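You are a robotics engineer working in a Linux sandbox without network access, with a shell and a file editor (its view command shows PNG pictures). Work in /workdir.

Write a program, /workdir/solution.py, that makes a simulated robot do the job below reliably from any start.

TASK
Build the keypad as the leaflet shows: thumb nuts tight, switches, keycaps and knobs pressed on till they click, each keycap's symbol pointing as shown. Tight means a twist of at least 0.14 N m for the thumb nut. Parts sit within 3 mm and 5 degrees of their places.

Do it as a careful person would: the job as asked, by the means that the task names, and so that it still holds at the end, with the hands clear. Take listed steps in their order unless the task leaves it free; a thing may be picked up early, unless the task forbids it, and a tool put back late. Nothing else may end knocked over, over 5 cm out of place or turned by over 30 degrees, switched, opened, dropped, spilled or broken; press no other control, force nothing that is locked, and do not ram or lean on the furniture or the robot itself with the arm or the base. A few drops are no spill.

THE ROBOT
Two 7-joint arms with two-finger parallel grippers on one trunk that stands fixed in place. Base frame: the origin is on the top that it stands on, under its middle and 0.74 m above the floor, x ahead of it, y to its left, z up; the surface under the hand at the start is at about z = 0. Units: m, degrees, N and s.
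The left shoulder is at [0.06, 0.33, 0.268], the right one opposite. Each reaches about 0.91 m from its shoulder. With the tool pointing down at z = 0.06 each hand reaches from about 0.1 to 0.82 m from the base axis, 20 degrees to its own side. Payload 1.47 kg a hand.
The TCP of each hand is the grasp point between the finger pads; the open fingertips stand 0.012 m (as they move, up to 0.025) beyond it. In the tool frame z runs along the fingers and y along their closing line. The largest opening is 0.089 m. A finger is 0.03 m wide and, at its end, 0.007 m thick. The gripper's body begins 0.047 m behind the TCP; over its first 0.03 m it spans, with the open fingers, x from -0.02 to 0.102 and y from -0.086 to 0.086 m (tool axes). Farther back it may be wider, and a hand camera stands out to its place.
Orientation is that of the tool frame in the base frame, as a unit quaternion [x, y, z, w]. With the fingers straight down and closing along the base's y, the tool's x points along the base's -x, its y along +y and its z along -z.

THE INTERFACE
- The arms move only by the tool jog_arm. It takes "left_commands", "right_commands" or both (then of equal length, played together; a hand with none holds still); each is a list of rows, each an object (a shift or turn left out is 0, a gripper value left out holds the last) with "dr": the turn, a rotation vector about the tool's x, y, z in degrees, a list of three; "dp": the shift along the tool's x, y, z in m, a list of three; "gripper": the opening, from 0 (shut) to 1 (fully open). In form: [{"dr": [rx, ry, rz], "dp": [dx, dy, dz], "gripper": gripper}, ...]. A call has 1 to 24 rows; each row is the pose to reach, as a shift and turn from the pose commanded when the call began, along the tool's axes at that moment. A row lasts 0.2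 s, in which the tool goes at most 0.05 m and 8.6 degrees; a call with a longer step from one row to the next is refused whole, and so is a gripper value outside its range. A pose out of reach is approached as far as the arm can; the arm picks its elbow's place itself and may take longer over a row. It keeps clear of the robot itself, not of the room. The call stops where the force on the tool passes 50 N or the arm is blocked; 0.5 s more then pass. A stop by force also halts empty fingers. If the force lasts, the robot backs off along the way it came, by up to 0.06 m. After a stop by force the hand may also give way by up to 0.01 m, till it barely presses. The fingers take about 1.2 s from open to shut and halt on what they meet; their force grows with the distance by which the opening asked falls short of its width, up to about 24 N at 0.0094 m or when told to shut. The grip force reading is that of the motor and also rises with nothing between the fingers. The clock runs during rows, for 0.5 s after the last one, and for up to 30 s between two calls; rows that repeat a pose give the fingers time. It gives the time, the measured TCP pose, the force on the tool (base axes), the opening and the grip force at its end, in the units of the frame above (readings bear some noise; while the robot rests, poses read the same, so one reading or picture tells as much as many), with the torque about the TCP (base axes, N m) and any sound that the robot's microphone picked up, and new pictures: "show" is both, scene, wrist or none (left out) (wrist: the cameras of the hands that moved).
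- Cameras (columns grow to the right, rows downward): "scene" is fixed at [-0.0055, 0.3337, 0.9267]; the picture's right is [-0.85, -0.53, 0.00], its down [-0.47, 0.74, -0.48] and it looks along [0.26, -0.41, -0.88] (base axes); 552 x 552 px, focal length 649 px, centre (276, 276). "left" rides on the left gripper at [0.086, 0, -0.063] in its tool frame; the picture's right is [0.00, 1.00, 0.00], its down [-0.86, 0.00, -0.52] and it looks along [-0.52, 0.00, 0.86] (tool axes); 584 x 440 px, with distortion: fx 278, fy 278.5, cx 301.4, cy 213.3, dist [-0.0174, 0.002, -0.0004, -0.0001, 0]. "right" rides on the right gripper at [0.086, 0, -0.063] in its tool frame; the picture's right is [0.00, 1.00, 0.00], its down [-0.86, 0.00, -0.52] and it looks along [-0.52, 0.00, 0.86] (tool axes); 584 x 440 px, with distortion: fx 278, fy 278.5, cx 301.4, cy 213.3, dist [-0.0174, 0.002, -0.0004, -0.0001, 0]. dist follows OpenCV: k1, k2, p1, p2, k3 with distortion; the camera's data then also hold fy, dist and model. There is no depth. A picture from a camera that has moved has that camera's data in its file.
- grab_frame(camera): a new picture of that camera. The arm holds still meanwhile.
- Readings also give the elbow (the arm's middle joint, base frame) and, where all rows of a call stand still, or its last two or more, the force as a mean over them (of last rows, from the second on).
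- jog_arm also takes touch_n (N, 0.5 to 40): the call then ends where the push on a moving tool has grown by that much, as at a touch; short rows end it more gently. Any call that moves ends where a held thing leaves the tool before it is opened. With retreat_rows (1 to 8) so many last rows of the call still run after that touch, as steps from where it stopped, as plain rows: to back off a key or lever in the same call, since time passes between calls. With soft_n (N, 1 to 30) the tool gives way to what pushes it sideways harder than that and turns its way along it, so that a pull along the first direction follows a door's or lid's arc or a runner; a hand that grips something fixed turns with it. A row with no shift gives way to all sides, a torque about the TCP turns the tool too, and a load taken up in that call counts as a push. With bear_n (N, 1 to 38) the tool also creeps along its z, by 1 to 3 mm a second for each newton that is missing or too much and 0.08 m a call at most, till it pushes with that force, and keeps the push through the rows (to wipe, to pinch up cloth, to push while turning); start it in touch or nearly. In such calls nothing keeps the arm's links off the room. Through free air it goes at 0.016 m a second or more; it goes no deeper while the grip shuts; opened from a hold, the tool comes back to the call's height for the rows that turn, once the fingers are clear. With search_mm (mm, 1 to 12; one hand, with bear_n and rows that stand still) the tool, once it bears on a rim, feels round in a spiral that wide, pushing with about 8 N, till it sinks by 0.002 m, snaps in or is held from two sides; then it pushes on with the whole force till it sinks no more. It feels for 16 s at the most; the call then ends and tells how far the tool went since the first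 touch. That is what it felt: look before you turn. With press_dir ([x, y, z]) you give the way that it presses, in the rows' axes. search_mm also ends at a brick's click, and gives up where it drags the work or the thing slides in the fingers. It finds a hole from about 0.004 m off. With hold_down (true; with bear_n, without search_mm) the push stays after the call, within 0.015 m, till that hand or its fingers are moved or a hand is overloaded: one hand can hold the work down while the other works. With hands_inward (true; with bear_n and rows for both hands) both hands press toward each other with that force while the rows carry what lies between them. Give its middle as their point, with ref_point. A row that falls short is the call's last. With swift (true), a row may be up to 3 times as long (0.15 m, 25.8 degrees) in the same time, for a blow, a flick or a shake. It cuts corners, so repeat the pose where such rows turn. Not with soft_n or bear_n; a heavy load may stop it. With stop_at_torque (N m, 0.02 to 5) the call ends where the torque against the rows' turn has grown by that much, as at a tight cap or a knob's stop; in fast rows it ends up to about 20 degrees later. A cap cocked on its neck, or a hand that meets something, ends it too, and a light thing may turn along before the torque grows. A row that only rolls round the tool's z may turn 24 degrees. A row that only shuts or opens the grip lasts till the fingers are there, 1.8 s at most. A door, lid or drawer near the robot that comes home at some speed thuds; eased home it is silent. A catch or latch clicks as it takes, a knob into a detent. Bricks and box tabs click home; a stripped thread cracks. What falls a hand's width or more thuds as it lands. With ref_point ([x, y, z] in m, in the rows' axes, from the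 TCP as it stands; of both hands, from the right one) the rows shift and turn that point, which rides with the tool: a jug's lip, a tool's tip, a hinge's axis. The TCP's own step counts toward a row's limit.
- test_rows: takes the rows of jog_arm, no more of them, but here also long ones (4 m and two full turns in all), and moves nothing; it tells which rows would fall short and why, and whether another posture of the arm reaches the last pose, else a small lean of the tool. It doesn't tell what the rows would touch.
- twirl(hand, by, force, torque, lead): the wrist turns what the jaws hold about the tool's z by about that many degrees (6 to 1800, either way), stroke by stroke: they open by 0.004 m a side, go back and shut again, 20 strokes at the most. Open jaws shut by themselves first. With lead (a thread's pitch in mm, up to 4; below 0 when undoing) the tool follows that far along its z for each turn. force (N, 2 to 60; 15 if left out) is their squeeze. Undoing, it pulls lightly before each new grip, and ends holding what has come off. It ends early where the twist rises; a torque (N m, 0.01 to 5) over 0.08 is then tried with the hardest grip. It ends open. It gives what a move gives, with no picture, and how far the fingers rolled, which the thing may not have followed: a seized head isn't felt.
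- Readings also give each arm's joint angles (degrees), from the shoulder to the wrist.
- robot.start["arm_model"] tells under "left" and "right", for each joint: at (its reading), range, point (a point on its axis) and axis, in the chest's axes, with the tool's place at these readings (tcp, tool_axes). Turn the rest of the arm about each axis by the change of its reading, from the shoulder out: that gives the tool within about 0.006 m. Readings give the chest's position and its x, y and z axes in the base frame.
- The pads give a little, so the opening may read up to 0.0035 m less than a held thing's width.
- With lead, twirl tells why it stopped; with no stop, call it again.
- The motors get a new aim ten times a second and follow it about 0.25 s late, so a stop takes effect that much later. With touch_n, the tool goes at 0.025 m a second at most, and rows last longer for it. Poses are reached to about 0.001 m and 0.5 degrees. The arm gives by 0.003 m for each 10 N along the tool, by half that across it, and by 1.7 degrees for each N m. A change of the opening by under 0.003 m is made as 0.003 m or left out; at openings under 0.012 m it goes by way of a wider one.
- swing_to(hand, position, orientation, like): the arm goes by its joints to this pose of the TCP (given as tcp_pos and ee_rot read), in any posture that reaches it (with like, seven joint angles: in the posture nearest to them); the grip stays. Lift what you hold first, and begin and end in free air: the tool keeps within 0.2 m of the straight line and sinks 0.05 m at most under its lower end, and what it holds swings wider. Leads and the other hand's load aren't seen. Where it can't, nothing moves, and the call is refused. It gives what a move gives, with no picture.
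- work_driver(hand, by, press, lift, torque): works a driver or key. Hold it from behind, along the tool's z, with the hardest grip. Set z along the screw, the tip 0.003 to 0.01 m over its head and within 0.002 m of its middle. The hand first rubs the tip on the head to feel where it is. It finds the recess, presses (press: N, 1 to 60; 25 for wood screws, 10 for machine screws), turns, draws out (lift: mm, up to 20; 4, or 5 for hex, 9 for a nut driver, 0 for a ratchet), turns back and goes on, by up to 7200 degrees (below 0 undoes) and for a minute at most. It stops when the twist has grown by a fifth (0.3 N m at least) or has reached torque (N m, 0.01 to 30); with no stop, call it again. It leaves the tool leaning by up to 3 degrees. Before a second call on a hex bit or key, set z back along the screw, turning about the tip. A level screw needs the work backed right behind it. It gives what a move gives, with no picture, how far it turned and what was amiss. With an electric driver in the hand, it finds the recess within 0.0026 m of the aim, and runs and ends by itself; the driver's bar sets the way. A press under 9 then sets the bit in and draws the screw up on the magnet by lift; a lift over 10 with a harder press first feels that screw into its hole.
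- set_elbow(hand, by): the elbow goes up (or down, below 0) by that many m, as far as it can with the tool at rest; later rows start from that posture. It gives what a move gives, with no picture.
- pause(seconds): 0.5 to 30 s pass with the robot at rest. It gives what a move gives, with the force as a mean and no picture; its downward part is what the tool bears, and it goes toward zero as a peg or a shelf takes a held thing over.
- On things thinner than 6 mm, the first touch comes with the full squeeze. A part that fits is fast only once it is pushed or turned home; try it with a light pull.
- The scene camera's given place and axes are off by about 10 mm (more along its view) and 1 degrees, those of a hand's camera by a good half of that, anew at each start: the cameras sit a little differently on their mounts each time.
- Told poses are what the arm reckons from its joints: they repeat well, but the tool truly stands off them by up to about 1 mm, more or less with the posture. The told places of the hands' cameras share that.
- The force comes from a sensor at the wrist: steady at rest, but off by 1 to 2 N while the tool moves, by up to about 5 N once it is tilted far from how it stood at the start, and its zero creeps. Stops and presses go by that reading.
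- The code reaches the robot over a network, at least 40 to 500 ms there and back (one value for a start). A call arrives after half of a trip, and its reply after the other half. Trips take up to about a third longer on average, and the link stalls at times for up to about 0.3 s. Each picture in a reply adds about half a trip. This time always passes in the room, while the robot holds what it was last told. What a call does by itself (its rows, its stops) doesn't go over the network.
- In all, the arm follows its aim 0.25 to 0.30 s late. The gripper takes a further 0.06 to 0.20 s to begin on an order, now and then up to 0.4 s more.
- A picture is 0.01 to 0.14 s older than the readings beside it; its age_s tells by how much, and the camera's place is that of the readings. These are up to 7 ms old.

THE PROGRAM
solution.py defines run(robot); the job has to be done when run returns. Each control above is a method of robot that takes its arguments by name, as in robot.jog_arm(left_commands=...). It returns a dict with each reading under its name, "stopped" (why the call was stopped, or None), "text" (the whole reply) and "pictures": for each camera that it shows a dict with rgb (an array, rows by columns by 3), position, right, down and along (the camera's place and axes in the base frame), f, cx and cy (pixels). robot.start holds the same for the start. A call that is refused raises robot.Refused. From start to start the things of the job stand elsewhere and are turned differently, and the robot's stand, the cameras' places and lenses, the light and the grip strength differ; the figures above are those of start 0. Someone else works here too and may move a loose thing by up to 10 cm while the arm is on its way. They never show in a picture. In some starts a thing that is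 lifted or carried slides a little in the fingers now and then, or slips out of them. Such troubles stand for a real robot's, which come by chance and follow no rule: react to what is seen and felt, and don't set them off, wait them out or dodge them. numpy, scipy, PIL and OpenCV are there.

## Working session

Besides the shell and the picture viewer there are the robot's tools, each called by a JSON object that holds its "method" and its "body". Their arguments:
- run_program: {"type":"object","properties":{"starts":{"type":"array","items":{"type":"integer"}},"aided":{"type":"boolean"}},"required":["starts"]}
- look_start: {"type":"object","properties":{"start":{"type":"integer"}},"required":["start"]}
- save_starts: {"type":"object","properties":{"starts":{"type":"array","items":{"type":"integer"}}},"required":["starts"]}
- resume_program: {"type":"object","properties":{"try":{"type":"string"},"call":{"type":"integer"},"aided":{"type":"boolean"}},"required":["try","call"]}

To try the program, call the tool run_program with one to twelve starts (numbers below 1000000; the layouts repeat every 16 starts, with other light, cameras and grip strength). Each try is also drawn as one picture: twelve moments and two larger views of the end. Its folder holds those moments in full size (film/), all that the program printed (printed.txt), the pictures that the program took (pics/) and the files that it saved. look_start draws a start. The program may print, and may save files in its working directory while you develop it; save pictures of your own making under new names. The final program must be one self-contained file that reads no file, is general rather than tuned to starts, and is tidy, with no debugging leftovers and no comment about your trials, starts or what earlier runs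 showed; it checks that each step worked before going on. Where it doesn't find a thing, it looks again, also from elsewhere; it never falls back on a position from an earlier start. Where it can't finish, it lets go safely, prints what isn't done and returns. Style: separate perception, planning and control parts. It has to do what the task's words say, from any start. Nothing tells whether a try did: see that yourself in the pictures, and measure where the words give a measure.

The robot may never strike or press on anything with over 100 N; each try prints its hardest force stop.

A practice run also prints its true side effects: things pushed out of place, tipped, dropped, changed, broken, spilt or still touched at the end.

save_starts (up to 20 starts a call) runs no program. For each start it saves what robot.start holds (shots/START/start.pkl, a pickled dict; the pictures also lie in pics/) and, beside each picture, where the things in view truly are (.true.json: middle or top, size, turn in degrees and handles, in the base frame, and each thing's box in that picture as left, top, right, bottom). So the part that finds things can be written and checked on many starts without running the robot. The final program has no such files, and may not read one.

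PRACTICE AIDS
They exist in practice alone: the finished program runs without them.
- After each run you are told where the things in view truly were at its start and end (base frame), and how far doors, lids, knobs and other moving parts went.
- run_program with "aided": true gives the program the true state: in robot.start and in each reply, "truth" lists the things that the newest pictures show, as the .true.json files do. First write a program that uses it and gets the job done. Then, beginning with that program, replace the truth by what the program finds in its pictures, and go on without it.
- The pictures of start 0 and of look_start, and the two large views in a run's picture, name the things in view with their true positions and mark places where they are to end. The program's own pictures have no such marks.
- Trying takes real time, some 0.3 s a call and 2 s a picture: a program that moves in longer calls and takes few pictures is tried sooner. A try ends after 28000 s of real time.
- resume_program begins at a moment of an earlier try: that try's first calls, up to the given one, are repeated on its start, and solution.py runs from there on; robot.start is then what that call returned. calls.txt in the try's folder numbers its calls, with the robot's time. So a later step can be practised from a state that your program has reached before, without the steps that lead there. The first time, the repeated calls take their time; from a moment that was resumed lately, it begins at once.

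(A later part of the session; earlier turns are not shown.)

```bash
cd /workdir && for r in 013 014 015 016; do echo "== $r"; cut -c1-520 runs/${r}_start10/printed.txt | head -40; done
```

```text
== 013
[1] twirl l t 292.4 p [305.2 -45.6  55.7] e [0. 0. 0.] [0. 0. 0.] F [-0.5  0.3  0.1] T [-0.03, -0.09, -0.02] w 0.0332 0.1 ['fingers rolled: 317.0', 'strokes: 5', 'stopped: the twist at the wrist rose to the torque asked for']
the twist at the wrist rose to the torque asked for
   fit top  d [-0.47 -0.32  0.   -0.    0.   -0.62] sup 0.42
[([0.305, -0.13, 0.017], -90.0, 0), ([0.219, -0.315, 0.007], -77.0, 0), ([0.304, -0.045, 0.033], 62.0, 0)]
[3] twirl l t 304.9 p [304.9 -45.6  55.6] e [0. 0. 0.] [0. 0. 0.] F [-0.6 -0.3  0.4] T [0.05, -0.11, -0.02] w 0.0335 0.0 ['fingers rolled: 1.0', 'strokes: 2', 'stopped: the twist at the wrist rose to the torque asked for']
the twist at the wrist rose to the torque asked for
   fit top  d [ 0.    0.02  0.   -0.   -0.   -0.09] sup 0.42
[([0.305, -0.129, 0.017], -90.0, 0), ([0.219, -0.315, 0.007], -77.0, 0), ([0.304, -0.045, 0.033], 48.0, 0)]
[5] twirl l t 317.1 p [304.8 -45.5  55.4] e [0. 0. 0.] [0. 0. 0.] F [-0.5  0.   0.4] T [0.01, -0.09, -0.03] w 0.0325 0.1 ['fingers rolled: 1.0', 'strokes: 2', 'stopped: the twist at the wrist rose to the torque asked for']
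the twist at the wrist rose to the torque asked for
   fit top  d [-0.01 -0.08  0.   -0.   -0.   -0.14] sup 0.42
[([0.305, -0.129, 0.017], -90.0, 0), ([0.219, -0.315, 0.007], -77.0, 0), ([0.304, -0.045, 0.033], 44.0, 0)]
== 014
heading 90.9724078318259
[1] twirl l t 167.3 p [303.8 -46.4  58.6] e [0. 0. 0.] [0. 0. 0.] F [-0.3 -0.1  0.3] T [0.01, -0.05, -0.01] w 0.0341 0.1 ['fingers rolled: 1020.0', 'strokes: 7']
heading -29.796488485104412
  T [(' case', [0.304, -0.13, 0.017], -90.0, 0, [0.0, 0.035]), ('plate', [0.304, -0.13, 0.025], -90.0, 0, [0.024, 0.027]), ('b nut', [0.219, -0.315, 0.007], -77.0, 0, [0.0, 0.013]), ('b nut', [0.304, -0.046, 0.036], 115.0, 0, [0.029, 0.042])]
   fit top  d [ 0.18  0.12 -0.    0.    0.   -0.13] sup 0.72
   fit nut  d [-0.24 -0.1   2.07  0.   -0.   -0.  ] sup 0.55
nut z [-84.24  -0.1   30.07   0.    -0.    -0.  ]
cal 0.9313912827454294
   fit nut  d [-0.33 -0.1   0.    0.   -0.   -0.  ] sup 0.58
   fit nut  d [-0.06  0.09  0.   -0.   -0.    0.  ] sup 0.48
[16] down r t 188.9 p [ 224.9 -315.4   28.9] e [ 0.08 -0.36 -0.27] [0.21 0.05 0.07] F [ 0.5 -0.1 -0.1] T [0.01, 0.07, 0.02] w 0.0347 0.0 []
[17] grip r t 190.3 p [ 224.8 -315.4   28.9] e [-0.01 -0.32 -0.23] [0.19 0.05 0.06] F [0.3 0.  0.1] T [0.0, 0.04, 0.01] w 0.022 28.1 []
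   fit nut  d [ 3.1   0.14 -0.   -0.    0.    0.  ] sup 0.59
[19] lift r t 191.5 p [ 224.9 -315.4   89.1] e [ 0.08 -0.28 -0.03] [0.16 0.04 0.06] F [ 0.4  0.1 -0.7] T [-0.01, 0.07, 0.02] w 0.022 27.7 []
   fit nut  d [ 0.1   0.13 -0.   -0.    0.   -0.  ] sup 0.67
   fit top  d [ 0.17 -0.24 -0.3   0.   -0.    0.02] sup 0.77
[23] touch r t 195.7 p [ 314.2 -214.    63.6] e [0. 0. 0.] [0. 0. 0.] F [ 0.3 -0.1  0.4] T [0.0, 0.06, 0.01] w 0.022 27.8 ["stopped in row 5 (right hand): the force on the tool changed by as much as was asked; the commanded pose now lies on the row's line, as far along as the tool got"]
part [ 83.98   0.82  34.93   0.    -0.17 -89.93]
  T [(' case', [0.304, -0.13, 0.017], -90.0, 0, [0.0, 0.035]), ('plate', [0.304, -0.13, 0.025], -90.0, 0, [0.024, 0.027]), ('b nut', [0.321, -0.215, 0.037], -89.0, 90, [0.023, 0.051]), ('b nut', [0.304, -0.046, 0.036], 115.0, 0, [0.029, 0.042])]
   fit top  d [-0.01  0.04  0.   -0.    0.    0.03] sup 0.84
   fit nut  d [-0.05 -0.    0.76 -0.   -0.    0.  ] sup 0.19
nut z [83.95 -0.   28.76 -0.   -0.    0.  ]
[28] regrip r t 199.8 p [ 305.3 -213.6   58.8] e [ 0.16  0.2  -0.1 ] [-0.09 -0.09 -0.2 ] F [ 0.4 -0.2 -0.2] T [0.04, 0.05, 0.01] w 0.0319 0.1 []
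[29] twirl r t 221.1 p [ 305.4 -214.    56.5] e [0. 0. 0.] [0. 0. 0.] F [ 0.6 -0.1  0.1] T [0.02, 0.05, 0.03] w 0.0043 26.2 ['fingers rolled: 170.0', 'strokes: 2', 'stopped: the grip shut on nothing']
heading -169.6733966408475
  T [(' case', [0.304, -0.13, 0.017], -90.0, 0, [0.0, 0.035]), ('plate', [0.304, -0.13, 0.025], -90.0, 0, [0.024, 0.027]), ('b nut', [0.339, -0.289, 0.007], -15.0, 0, [0.0, 0.013]), ('b nut', [0.304, -0.046, 0.036], 115.0, 0, [0.029, 0.042])]
   fit top  d [-0.    0.03  0.   -0.    0.   -0.06] sup 0.84
   fit nut  d [-0.   -0.    0.65  0.    0.   -0.  ] sup 0.06
nut z [84.   -0.   28.65  0.    0.   -0.  ]
CHECKPOINT loose call 30
[31] twirl r t 282.2 p [ 304.9 -214.9   55.1] e [0. 0. 0.] [0. 0. 0.] F [ 0.5  0.3 -0.2] T [-0.05, 0.05, 0.01] w 0.0127 0.1 ['fingers rolled: 881.0', 'strokes: 7']
heading 20.50781384106389
  T [(' case', [0.304, -0.131, 0.017], -90.0, 0, [0.0, 0.035]), ('plate', [0.304, -0.13, 0.025], -90.0, 0, [0.024, 0.027]), ('b nut', [0.339, -0.289, 0.007], -15.0, 0, [0.0, 0.013]), ('b nut', [0.304, -0.047, 0.036], 116.0, 0, [0.029, 0.042])]
   fit top  d [-0.03 -0.05  0.    0.    0.   -0.05] sup 0.83
   fit nut  d [-0.03 -0.01 -0.6   0.   -0.   -0.  ] sup 0.12
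nut z [83.97 -0.01 27.4   0.   -0.   -0.  ]
   fit top  d [ 0.   -0.    0.    0.   -0.   -0.01] sup 0.87
   fit nut  d [0.46 0.47 0.51 0.   0.   0.  ] sup 0.63
nut z [-83.54   0.47  28.51   0.     0.     0.  ]
[37] twirl r t 288.8 p [ 312.4 -183.6   95.3] e [0. 0. 0.] [0. 0. 0.] F [ 0.4  0.  -0.2] T [-0.01, 0.04, 0.01] w 0.0 23.0 ['fingers rolled: 0.0', 'strokes: 0', 'stopped: the jaws are shut, and hold nothing']
== 015
   fit switch top d [ 0.04 -0.56  0.    0.   -0.   -0.11] sup 0.57
   both [263.47  62.13   0.75  -0.    -0.   -87.82]
[7] grip l t 95.9 p [263.2  62.3  32.1] F [-0.2 -0.1  0.1] w 0.0136 []
   fit switch grip d [ 0.55 -0.29 -0.   -0.    0.   -0.46] sup 0.71
   fit switch hover d [0. 0. 0. 0. 0. 0.] sup 0.00
   fit top  d [ 0.18  0.19 -0.2   0.   -0.    0.12] sup 0.85
[13] touch l t 101.7 p [321.5 -76.5  52.7] F [-0.4  0.2  0.2] w 0.0 []
part [-51.94  18.16  21.52  -0.16   0.     0.23]
[14] bear l t 104.4 p [321.6 -76.9  50.7] F [-5.5  5.2 18.1] w 0.0 []
part [-51.5   18.3   19.52  -0.08  -0.08   0.23]
   fit switch pressed d [0. 0. 0. 0. 0. 0.] sup 0.00
[16] open l t 106.8 p [322.  -76.8  51.6] F [1.  0.3 2.1] w 0.0081 []
  T [([0.303, -0.13, 0.025], -89.0, 0, [0.024, 0.027])]
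   fit top  d [ 0.14 -0.56  0.    0.   -0.    0.09] sup 0.88
   fit switch seated d [ 0.03 -0.43  0.92  0.    0.   -0.  ] sup 0.41
   fit switch top d [ 0.28 -0.74  0.    0.   -0.   -0.76] sup 0.66
   both [ 289.25   18.1     0.2    -0.      0.   -113.58]
[25] grip l t 114.9 p [289.3  18.8  32.1] F [-0.3  0.   0.2] w 0.0136 []
   fit switch grip d [-0.21 -0.2  -0.    0.   -0.    3.1 ] sup 0.45
   fit switch hover d [ 0.75 -0.17  0.    0.    0.   -1.71] sup 0.62
   fit top  d [ 0.3  -0.05  0.46  0.   -0.    0.04] sup 0.91
[31] touch l t 120.0 p [ 322.8 -106.3   58.8] F [-0.1  0.   0.7] w 0.0136 ['stopped in row 6 (left hand): touch']
part [-22.81  19.72  26.6   -0.     0.03  -0.13]
[32] bear l t 126.1 p [ 321.7 -103.6   53.9] F [-1.1  0.3  2.5] w 0.0136 ['the left tool went since the first touch: [-0.0012, 0.0028, -0.0048]', 'heard: snap', 'stopped in row 10 (left hand): it sank and bears again, or is held from two sides; the commanded pose is now the measured one']
part [-25.5   18.55  21.7   -0.25  -0.04   0.92]
   fit switch pressed d [-0.46 -0.1   0.9   0.   -0.   -0.  ] sup 0.64
[34] open l t 127.3 p [ 321.8 -103.6   53.8] F [-0.3  0.2  0.3] w 0.0217 []
  T [([0.304, -0.129, 0.025], -89.0, 0, [0.024, 0.027]), ([0.322, -0.105, 0.03], -91.0, 0, [0.022, 0.037])]
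   fit top  d [-1.54  0.89 -0.    0.   -0.   -0.36] sup 0.84
   fit switch seated d [-0.07 -0.02  0.22  0.   -0.   -0.  ] sup 0.56
   fit switch top d [ 0.3  -0.27  0.    0.   -0.    1.33] sup 0.72
   both [266.75 151.68   0.07  -0.    -0.   -88.01]
[43] grip l t 136.3 p [267.  151.3  31.6] F [-0.5  0.   0.3] w 0.0136 []
   fit switch grip d [ 0.09  0.2  -0.   -0.    0.   -0.29] sup 0.76
   fit switch hover d [ 0.04  0.    0.    0.    0.   -0.05] sup 0.62
   fit top  d [ 0.35  0.12 -0.19  0.    0.   -0.03] sup 0.74
[49] touch l t 142.6 p [285.8 -78.   54.6] F [-0.6 -0.2  1.4] w 0.0136 ['stopped in row 7 (left hand): touch']
part [-51.36 -18.11  22.96  -0.     0.16  -0.02]
[50] bear l t 145.2 p [286.  -78.1  53.2] F [-6.8  5.1 20.7] w 0.0136 ['heard: snap']
part [-51.25 -18.09  21.56  -0.32   0.16   0.14]
== 016
[0] start l t 97.1 p [263.8  62.2  92.6] F [-0.2  0.   0.3] w 0.0136 []
[{'name': 'key switch', 'centre': [0.264, 0.062, 0.068], 'size': [0.016, 0.016, 0.015], 'yaw': -87.0, 'tilt': 0, 'foot_top_z': [0.061, 0.076]}]
[2] lift l t 98.1 p [263.6  62.7 122.7] F [-0.4  0.1  0.2] w 0.0136 []
[{'name': 'key switch', 'centre': [0.264, 0.062, 0.098], 'size': [0.016, 0.016, 0.015], 'yaw': -87.0, 'tilt': 0, 'foot_top_z': [0.09, 0.106]}]
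[4] lift l t 99.1 p [263.8  62.1 151.6] F [-0.6 -0.2 -0.1] w 0.0136 []
[{'name': 'key switch', 'centre': [0.264, 0.062, 0.127], 'size': [0.016, 0.016, 0.015], 'yaw': -87.0, 'tilt': 0, 'foot_top_z': [0.12, 0.135]}]
[6] lift l t 100.0 p [263.7  62.5 182. ] F [-0.3 -0.1 -0.1] w 0.0136 []
[{'name': 'key switch', 'centre': [0.264, 0.062, 0.158], 'size': [0.016, 0.016, 0.015], 'yaw': -87.0, 'tilt': 0, 'foot_top_z': [0.15, 0.165]}]
```

```bash
cd /workdir && for r in 010 011; do echo "== $r"; cut -c1-330 runs/${r}_start10/printed.txt | head -50; done; cat exp/m3.py
```

```text
== 010
cal 0.9460362293560574
case [ 303.74 -129.79    0.27   -0.      0.    -89.12] 0.9093014178645443
weight [340.64  97.06  -0.    -0.     0.     4.62] 0.89896075948589
weight [340.96  96.39  -0.    -0.     0.     4.71] 0.860561050209108
weight both [340.99  96.57  -0.31  -0.    -0.     4.87]
[17] down l t 31.0 p [341.1  96.5  29.2] e [0.12 0.09 0.13] [ 0.1   0.   -0.01] F [-0.2  0.2  0.3] T [-0.02, -0.03, -0.01] w 0.0453 0.0 []
[18] grip l t 32.5 p [341.   96.   29.3] e [ 0.02 -0.36  0.2 ] [ 0.09  0.   -0.11] F [-0.2  0.2  0. ] T [-0.03, -0.05, 0.0] w 0.026 27.5 []
in grip [340.65  95.96  -0.    -0.     0.     4.51] [340.96  96.39  -0.    -0.     0.     4.71]
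[20] lift l t 33.7 p [340.2  96.9  78.8] e [-0.68  0.48 -0.26] [ 0.08  0.   -0.1 ] F [-0.2  0.1 -1.6] T [-0.01, -0.04, -0.01] w 0.026 28.0 []
lifted [ 0.79  0.01 -0.94  0.43 -0.71  0.07]
CHECKPOINT w call 21
[24] hover l t 43.0 p [ 304.  -129.8   59.4] e [ 0.21  0.3  -0.15] [ 0.    0.1  -0.13] F [ 0.   0.3 -1.4] T [-0.05, -0.01, 0.0] w 0.026 28.4 []
held change [-0.17  0.05  0.   -0.   -0.    0.03] 0.8873429541600905
case change [-0.02 -0.05  0.    0.   -0.   -0.  ] 0.9300592909610188
[26] hover l t 44.0 p [ 304.  -129.7   52.6] e [0.3  0.52 0.02] [ 0.07  0.03 -0.24] F [-0.1  0.3 -1.2] T [-0.04, -0.02, 0.0] w 0.026 27.5 []
held change [ 0.    0.05  0.    0.    0.   -0.06] 0.8944918076601858
case change [-0.15 -0.01  0.    0.   -0.   -0.09] 0.9225225511343619
[28] touch l t 46.1 p [ 303.8 -129.9   45.5] e [0. 0. 0.] [0. 0. 0.] F [-0.4  0.4 -1.4] T [-0.06, -0.06, -0.01] w 0.026 28.0 ["stopped in row 6 (left hand): the force on the tool changed by as much as was asked; the commanded pose now lies on the row's line, as far along as the tool got"]
part [-0.29  0.2  15.93 -0.03  0.09 -0.25]
[30] open l t 47.5 p [ 303.8 -130.1   45.5] e [ 0.  -0.1  0. ] [-0.04  0.04  0.  ] F [-0.3  0.4  0.1] T [-0.06, -0.04, 0.0] w 0.0357 0.0 []
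case change [ 0.07 -0.31 -0.    0.   -0.   -0.02]
weight in case [ 0.43  0.43  9.27  0.14 -1.61 -0.03]
CHECKPOINT w2 call 32
== 011
   fit board  d [ 0.02 -0.16 -0.11  0.09  0.03 -0.04] sup 0.94
   fit board  d [ 0.26 -0.01  0.09 -0.02 -0.09 -0.04] sup 0.95
[6] down l t 55.2 p [133.6  25.   31.8] e [-1.01 -0.31 -0.43] [0.07 0.02 0.2 ] F [-0.2  0.1  0.1] T [-0.02, -0.04, 0.0] w 0.0555 0.0 []
[7] grip l t 56.6 p [133.7  25.1  31.9] e [-0.8  -0.19 -0.29] [-0.03 -0.03  0.18] F [-0.4  0.3  0.5] T [-0.02, -0.03, 0.01] w 0.0381 28.0 []
   fit board  d [-0.18 -0.51 -0.44  0.   -0.03 -0.22] sup 0.95
[9] lift l t 57.8 p [134.4  25.1  92.2] e [-0.08 -0.16  0.01] [-0.02 -0.03  0.15] F [ 0.  -0.1 -0.3] T [0.0, 0.0, -0.01] w 0.0381 28.2 []
   fit board  d [ 0.01  0.01 -0.01 -0.09 -0.03 -0.01] sup 0.95
   fit board  d [-0.02 -0.01  0.03  0.11  0.    0.  ] sup 0.94
   fit case  d [ 0.24  0.84 -0.53 -0.   -0.   -0.02] sup 0.91
[15] hover l t 63.3 p [ 304.7 -174.8   69.7] e [-0.08  0.17 -0.26] [0.09 0.01 0.21] F [-0.4  0.  -0.1] T [-0.03, -0.05, -0.01] w 0.0381 27.7 []
   fit board  d [ 0.01 -0.01 -0.04 -0.   -0.03 -0.01] sup 0.93
rel [-0.24 -0.3  37.74 -0.02  0.08  0.23]
[17] touch l t 65.7 p [ 304.5 -175.1   52.2] e [0. 0. 0.] [0. 0. 0.] F [-0.2  0.3  0.4] T [-0.1, -0.06, -0.01] w 0.0381 28.4 ["stopped in row 7 (left hand): the force on the tool changed by as much as was asked; the commanded pose now lies on the row's line, as far along as the tool got"]
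part [ 0.14 -0.36 20.16 -0.01 -0.06  0.08]
   fit board  d [-0.03 -0.02  0.22  0.05 -0.18 -0.02] sup 0.93
rel [ 0.1  -0.38 20.37  0.04 -0.23  0.06]
[19] open l t 67.1 p [ 304.5 -175.1   52.2] e [0. 0. 0.] [0. 0. 0.] F [-0.2  0.2  0. ] T [-0.03, -0.03, -0.01] w 0.0496 0.1 []
   fit board  d [ 0.19 -0.37  0.25 -0.06  0.19  0.04] sup 0.92
CHECKPOINT board call 21
   fit plate  d [ 0.18  0.1   0.23  0.02 -0.05  0.02] sup 0.92
   fit plate  d [-0.19 -0.25  0.14 -0.02 -0.02  0.03] sup 0.95
[27] down l t 75.8 p [ 435.4 -204.3   34.3] e [ 0.47  0.57 -0.01] [ 0.05  0.13 -0.04] F [0.  0.2 0.1] T [-0.03, 0.0, -0.01] w 0.0735 0.0 []
[28] grip l t 77.8 p [ 435.2 -204.4   34.5] e [0.24 0.41 0.17] [ 0.05  0.12 -0.03] F [-0.2  0.2  0.3] T [-0.03, -0.02, -0.01] w 0.058 27.4 []
   fit plate  d [ 0.2   0.32  0.21  0.01  0.01 -0.01] sup 0.91
[30] lift l t 79.0 p [ 435.2 -203.8   94.3] e [ 0.21  0.88 -0.03] [0.04 0.1  0.04] F [ 0.1  0.2 -0.8] T [-0.04, -0.01, -0.01] w 0.058 27.0 []
   fit plate  d [-0.    0.   -0.01  0.   -0.01 -0.  ] sup 0.84
   fit plate  d [ 0.   -0.01  0.   -0.02  0.01 -0.  ] sup 0.91
   fit case  d [-0.63 -0.24  0.29  0.   -0.    0.13] sup 0.86
[36] hover l t 84.0 p [ 304.3 -128.6   58. ] e [ 0.28 -0.06  0.04] [-0.04 -0.28 -0.04] F [-0.3  0.  -0.5] T [0.0, -0.05, -0.01] w 0.058 28.0 []
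   fit plate  d [-0.01 -0.    0.01 -0.01 -0.    0.01] sup 0.95
rel [ 0.08  0.42 38.06  0.3  -0.06 -0.04]
[38] touch l t 86.2 p [ 304.2 -128.9   43.7] e [0. 0. 0.] [0. 0. 0.] F [-0.6  0.1  0.5] T [0.01, -0.04, 0.0] w 0.058 27.3 ["stopped in row 6 (left hand): the force on the tool changed by as much as was asked; the commanded pose now lies on the row's line, as far along as the tool got"]
part [ 0.39  0.26 23.74  0.15 -0.05  0.03]
   fit plate  d [-0.01 -0.01 -0.01  0.06 -0.02  0.01] sup 0.93
rel [ 0.38  0.25 23.74  0.21 -0.07  0.05]
[40] open l t 87.7 p [ 304.2 -128.8   43.7] e [0.   0.05 0.  ] [0. 0. 0.] F [-0.4  0.1  0.3] T [-0.01, -0.07, -0.01] w 0.0698 0.0 []
   fit plate  d [ 0.05 -0.29 -0.27  0.1   0.03  0.  ] sup 0.95
CHECKPOINT plate call 42
def run(robot):
    robot=Spy(robot); arms={h:Arm(robot,h) for h in HANDS}; a=arms['left']
    case=restore(arms,'010_start10/ck_w2.pkl')['case']
    board=flat_pose(0.161,0.061,0,-126); plate=flat_pose(0.435,-0.205,0.014,-90)
    # board by its shafts
    G=shift(0.044,0,0.008+tip_reach(0.038))@FINGERS_DOWN
    a.travel(shift(z=0.09)@board@G); a.grip(0.056); v=a.look(); board=fit('board',board,v,play(5,2,2,5))
    a.move(shift(z=0.03)@board@G); v=a.look(); board=fit('board',board,v,play(5,2,2,5)); snap(v,[(SHAPES['board'],board)],'board')
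    a.move(board@G,touch_n=4); say(a,'down'); a.grip(0); say(a,'grip'); v=a.look(); board=fit('board',board,v,play(5,2,2,5)); held=invert(a.pose)@board
    a.move(shift(z=0.06)@a.aim); say(a,'lift'); v=a.look(); held=invert(a.pose)@fit('board',a.pose@held,v,play(5,3,5,5)); snap(v,[(SHAPES['board'],a.pose@held)],'held')
    def put(kind,held,case,zseat,hide):
        a.travel(case@shift(0,0.0,0.09)@invert(held))
        a.move(case@shift(0,-0.045,0.05)@invert(held)); v=a.look(); held=invert(a.pose)@fit(kind,a.pose@held,v,play(5,3,5,5))
        v.hide_behind(SHAPES[kind],a.pose@held); case=fit('case',case,v,play(5,1,0,3),shape=hide); snap(v,[(hide,case)],'beside',3)
        a.move(case@shift(0,0,0.046)@invert(held)); a.move(case@shift(0,0,0.038)@invert(held)); say(a,'hover'); v=a.look(); h=fit(kind,a.pose@held,v,play(5,3,5,5)); print('rel',pp(invert(case)@h)); snap(v,[(SHAPES[kind],h)],'hover',3)
        a.move(case@shift(0,0,zseat-0.003)@invert(held),step=0.003,touch_n=3); say(a,'touch'); print('part',pp(invert(case)@a.pose@held))
        v=a.look(); h=fit(kind,a.pose@held,v,play(5,3,5,5)); print('rel',pp(invert(case)@h)); snap(v,[(SHAPES[kind],h)],'in',3)
        a.grip(a.opening+0.012); say(a,'open'); a.move(shift(z=0.06)@a.aim); v=a.look()
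        h=fit(kind,case@shift(z=zseat),v,play(5,3,5,5)); snap(v,[(SHAPES[kind],h)],'done',3)
        return case
    case=put('board',held,case,0.020,SHAPES['case'])
    checkpoint(robot,arms,'board',case=case)
    G=shift(0,0,-0.0015+tip_reach(0.058))@FINGERS_DOWN
    a.travel(shift(z=0.07)@plate@G); a.grip(0.074); v=a.look(); plate=fit('plate',plate,v,play(5,2,2,5))
    a.move(shift(z=0.025)@plate@G); v=a.look(); plate=fit('plate',plate,v,play(5,2,2,5)); snap(v,[(SHAPES['plate'],plate)],'plate')
    a.move(plate@G,touch_n=4); say(a,'down'); a.grip(0); say(a,'grip'); v=a.look(); plate=fit('plate',plate,v,play(5,2,2,5)); held=invert(a.pose)@plate
    a.move(shift(z=0.06)@a.aim); say(a,'lift'); v=a.look(); held=invert(a.pose)@fit('plate',a.pose@held,v,play(5,3,5,5)); snap(v,[(SHAPES['plate'],a.pose@held)],'held')
    both=case_shape(); both.edges=both.edges[(np.abs(both.edges[:,0])>0.045)|(np.abs(both.edges[:,1])>0.028)]
    case=put('plate',held,case,0.024,both)
    checkpoint(robot,arms,'plate',case=case)
```

```bash
cd /workdir && cat runs/*/printed.txt | grep -o -E "(stopped|fell short|falls short|row [0-9]+)[^'\"]*" | sed -E 's/[0-9]+(\.[0-9]+)?/N/g' | cut -c1-260 | sort | uniq -c | sort -rn | head -30; cat exp/m10.py; cut -c1-260 runs/020_start10/printed.txt | tail -40
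```

```text
     21 stopped in row N (left hand): touch
     14 stopped in row N (left hand): the force on the tool changed by as much as was asked; the commanded pose now lies on the row
     12 stopped
     12 row N (row N: the arm would meet the robot
      4 stopped: the jaws are shut, and hold nothing
      4 row N, N, N (row N: the arm would meet the robot
      4 row N, N, N (row N: the arm would meet the other arm; short by N m and N degrees; no clear posture reaches the last pose from here)
      3 stopped: the twist at the wrist rose to the torque asked for
      2 row N, N (row N: the arm would meet the robot
      1 stopped: the grip shut on nothing
      1 stopped in row N (right hand): the force on the tool changed by as much as was asked; the commanded pose now lies on the row
      1 stopped in row N (left hand): the held thing left the tool; the commanded pose is now the measured one
      1 stopped in row N (left hand): it sank and bears again, or is held from two sides; the commanded pose is now the measured one
      1 row N (row N: joint N, N at its end (N is at the shoulder); short by N m and N degrees)
def run(robot):
    robot=Spy(robot); arms={h:Arm(robot,h) for h in HANDS}; a=arms['left']; r=arms['right']
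    r.travel(tool_pose((0.3,-0.5,0.3),240)); V=[]
    for p,yaw in [((0.36,0.25,0.22),30),((0.24,0.14,0.22),100),((0.22,0.22,0.24),180)]:
        a.travel(tool_pose(p,yaw)); V.append(a.look())
    print('cal',calibrate_mount(V))
    def near(name,p): 
        T=[t for t in robot.truth if name in t['name'] and np.hypot(t['centre'][0]-p[0],t['centre'][1]-p[1])<0.05]; return T[0] if T else None
    def photos(p,yaw,tag):
        a.grip(0.089)
        for pitch,d,tip in ((0,0.01,0.022),(22,0.055,0.006)):
            T=tool_pose((0,0,0),yaw,pitch); tipp=T[:3,:3]@[0.015,0,0.012]; cam=T[:3,:3]@[0.086,0,-0.063]
            f=np.array([np.cos(np.radians(yaw)),np.sin(np.radians(yaw)),0])
            pos=np.array([p[0],p[1],0])-f*d-cam*[1,1,0]; pos[2]=tip-tipp[2]
            a.travel(shift(z=0.05)@tool_pose(pos,yaw,pitch)); a.move(tool_pose(pos,yaw,pitch),touch_n=3); v=a.look(); print(tag,'view',v.index,near(tag.split()[0],p)); a.move(shift(z=0.06)@a.aim)
    spots=[(0.375,0.195),(0.33,0.22),(0.285,0.245),(0.25,0.29)]
    J=lambda: print('    J',a.reading('joint angles'))
    for (name,p,yaw,w,hc),spot in zip([('switch',(0.264,0.062),92,0.0156,0.0075),('keycap',(0.366,-0.213),115,0.018,0.006),('nut',(0.197,-0.084),100,0.022,0.007),('knob',(0.139,-0.117),150,0.02,0.008)],spots):
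        for k in range(3):
            a.grip(w+0.014); pitch,pitch2=((0,0),(14,-64),(14,-64))[k]; u=0 if k==0 else -0.007; v0=0.003 if k==0 else 0.0005
            G=lambda p,yaw,pitch,z: tool_pose((*p,z),yaw,pitch)@shift(-u,0,v0-tip_reach(w))
            a.travel(shift(z=0.07)@G(p,yaw,pitch,hc)); a.move(G(p,yaw,pitch,hc),touch_n=3); brief(a,'at'); a.grip(0); brief(a,'grip'); a.move(shift(z=0.07)@a.aim)
            a.travel(G(spot,60,pitch2,0.07)); a.move(G(spot,60,pitch2,0.003),step=0.004,touch_n=2); brief(a,'down'); J(); a.grip(w+0.014); a.move(shift(z=0.07)@a.aim)
            a.travel(tool_pose((*spot,0.1),60)); a.look(); t=near(name,spot); print(k,t); J()
            p=t['centre'][:2] if t else spot; yaw=60; hc=t['centre'][2] if t else 0.008
            photos(p,60,name+' %d'%k)
[151] at l t 251.1 p [279.6 235.4  29.5] F [-0.2  0.   0.4] w 0.0353 []
[152] grip l t 252.5 p [279.6 235.4  29.5] F [-0.4 -0.2  0.5] w 0.0217 []
[155] down l t 260.4 p [294.9 261.1  27.7] F [-0.6  0.1  1.2] w 0.0211 ['stopped in row 17 (left hand): touch']
    J [-107.3, 96.9, 69.5, 139.4, -45.5, 82.3, -94.8]
1 {'name': 'thumb nut', 'centre': [0.289, 0.244, 0.011], 'size': [0.021, 0.022, 0.013], 'yaw': 150.0, 'tilt': 90, 'foot_top_z': [-0.004, 0.026]}
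    J [-100.5, 71.0, 115.7, 166.3, -60.9, 77.2, -53.2]
nut 1 view 25 {'name': 'thumb nut', 'centre': [0.289, 0.244, 0.011], 'size': [0.021, 0.022, 0.013], 'yaw': 150.0, 'tilt': 90, 'foot_top_z': [-0.004, 0.026]}
nut 1 view 26 {'name': 'thumb nut', 'centre': [0.289, 0.244, 0.011], 'size': [0.021, 0.022, 0.013], 'yaw': 150.0, 'tilt': 90, 'foot_top_z': [-0.004, 0.026]}
[171] at l t 283.1 p [282.9 232.9  32.9] F [-0.2  0.   0.4] w 0.0357 []
[172] grip l t 284.6 p [282.6 232.9  33.4] F [-0.5  0.1  1.3] w 0.0211 []
[175] down l t 292.4 p [295.  262.   25.7] F [-0.8  0.3  0.7] w 0.0 ['stopped in row 17 (left hand): touch']
    J [-106.8, 96.3, 69.3, 139.2, -45.3, 82.1, -95.5]
2 {'name': 'thumb nut', 'centre': [0.28, 0.233, 0.007], 'size': [0.021, 0.022, 0.013], 'yaw': 74.0, 'tilt': 180, 'foot_top_z': [0.0, 0.013]}
    J [-100.7, 70.2, 116.0, 166.2, -60.3, 76.5, -53.1]
nut 2 view 28 {'name': 'thumb nut', 'centre': [0.28, 0.233, 0.007], 'size': [0.021, 0.022, 0.013], 'yaw': 74.0, 'tilt': 180, 'foot_top_z': [0.0, 0.013]}
nut 2 view 29 {'name': 'thumb nut', 'centre': [0.28, 0.233, 0.007], 'size': [0.021, 0.022, 0.013], 'yaw': 74.0, 'tilt': 180, 'foot_top_z': [0.0, 0.013]}
[191] at l t 318.3 p [ 138.6 -116.9   29.9] F [-0.6  0.2  0.4] w 0.0335 []
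[192] grip l t 319.8 p [ 138.6 -116.9   30. ] F [-0.6  0.1  0.7] w 0.0201 []
[195] down l t 330.0 p [250.7 290.   29.9] F [-0.4  0.1  0.9] w 0.0195 ['stopped in row 17 (left hand): touch']
    J [46.5, -41.8, -58.2, 180.0, -58.4, 41.6, -73.2]
0 None
    J [44.4, -64.3, -42.7, 177.0, -41.9, 66.4, -77.7]
knob 0 view 31 None
knob 0 view 32 None
[211] at l t 351.5 p [243.6 279.4  30.2] F [-0.1 -0.2  0.4] w 0.0335 []
[212] grip l t 352.9 p [243.5 279.3  30.2] F [-0.3 -0.2  0.5] w 0.0195 []
[215] down l t 360.6 p [259.6 306.6  28.3] F [-1.1  0.4  1.3] w 0.0195 ['stopped in row 17 (left hand): touch']
    J [64.8, -87.8, -111.1, 141.8, -41.5, 85.1, -104.0]
1 None
    J [55.4, -74.3, -53.8, 175.1, -52.7, 77.3, -68.8]
knob 1 view 34 None
knob 1 view 35 None
[231] at l t 383.4 p [244.  278.9  30. ] F [-0.3  0.   0.7] w 0.0341 []
[232] grip l t 384.9 p [244.  278.9  30. ] F [-0.3 -0.1  0.9] w 0.0201 []
[235] down l t 392.7 p [259.2 306.   29.8] F [-0.4  0.   2. ] w 0.0201 ['stopped in row 17 (left hand): touch']
    J [65.2, -86.8, -111.1, 141.9, -40.5, 84.6, -104.5]
2 None
    J [54.1, -74.2, -53.5, 175.6, -52.6, 76.5, -69.5]
knob 2 view 37 None
knob 2 view 38 None
```

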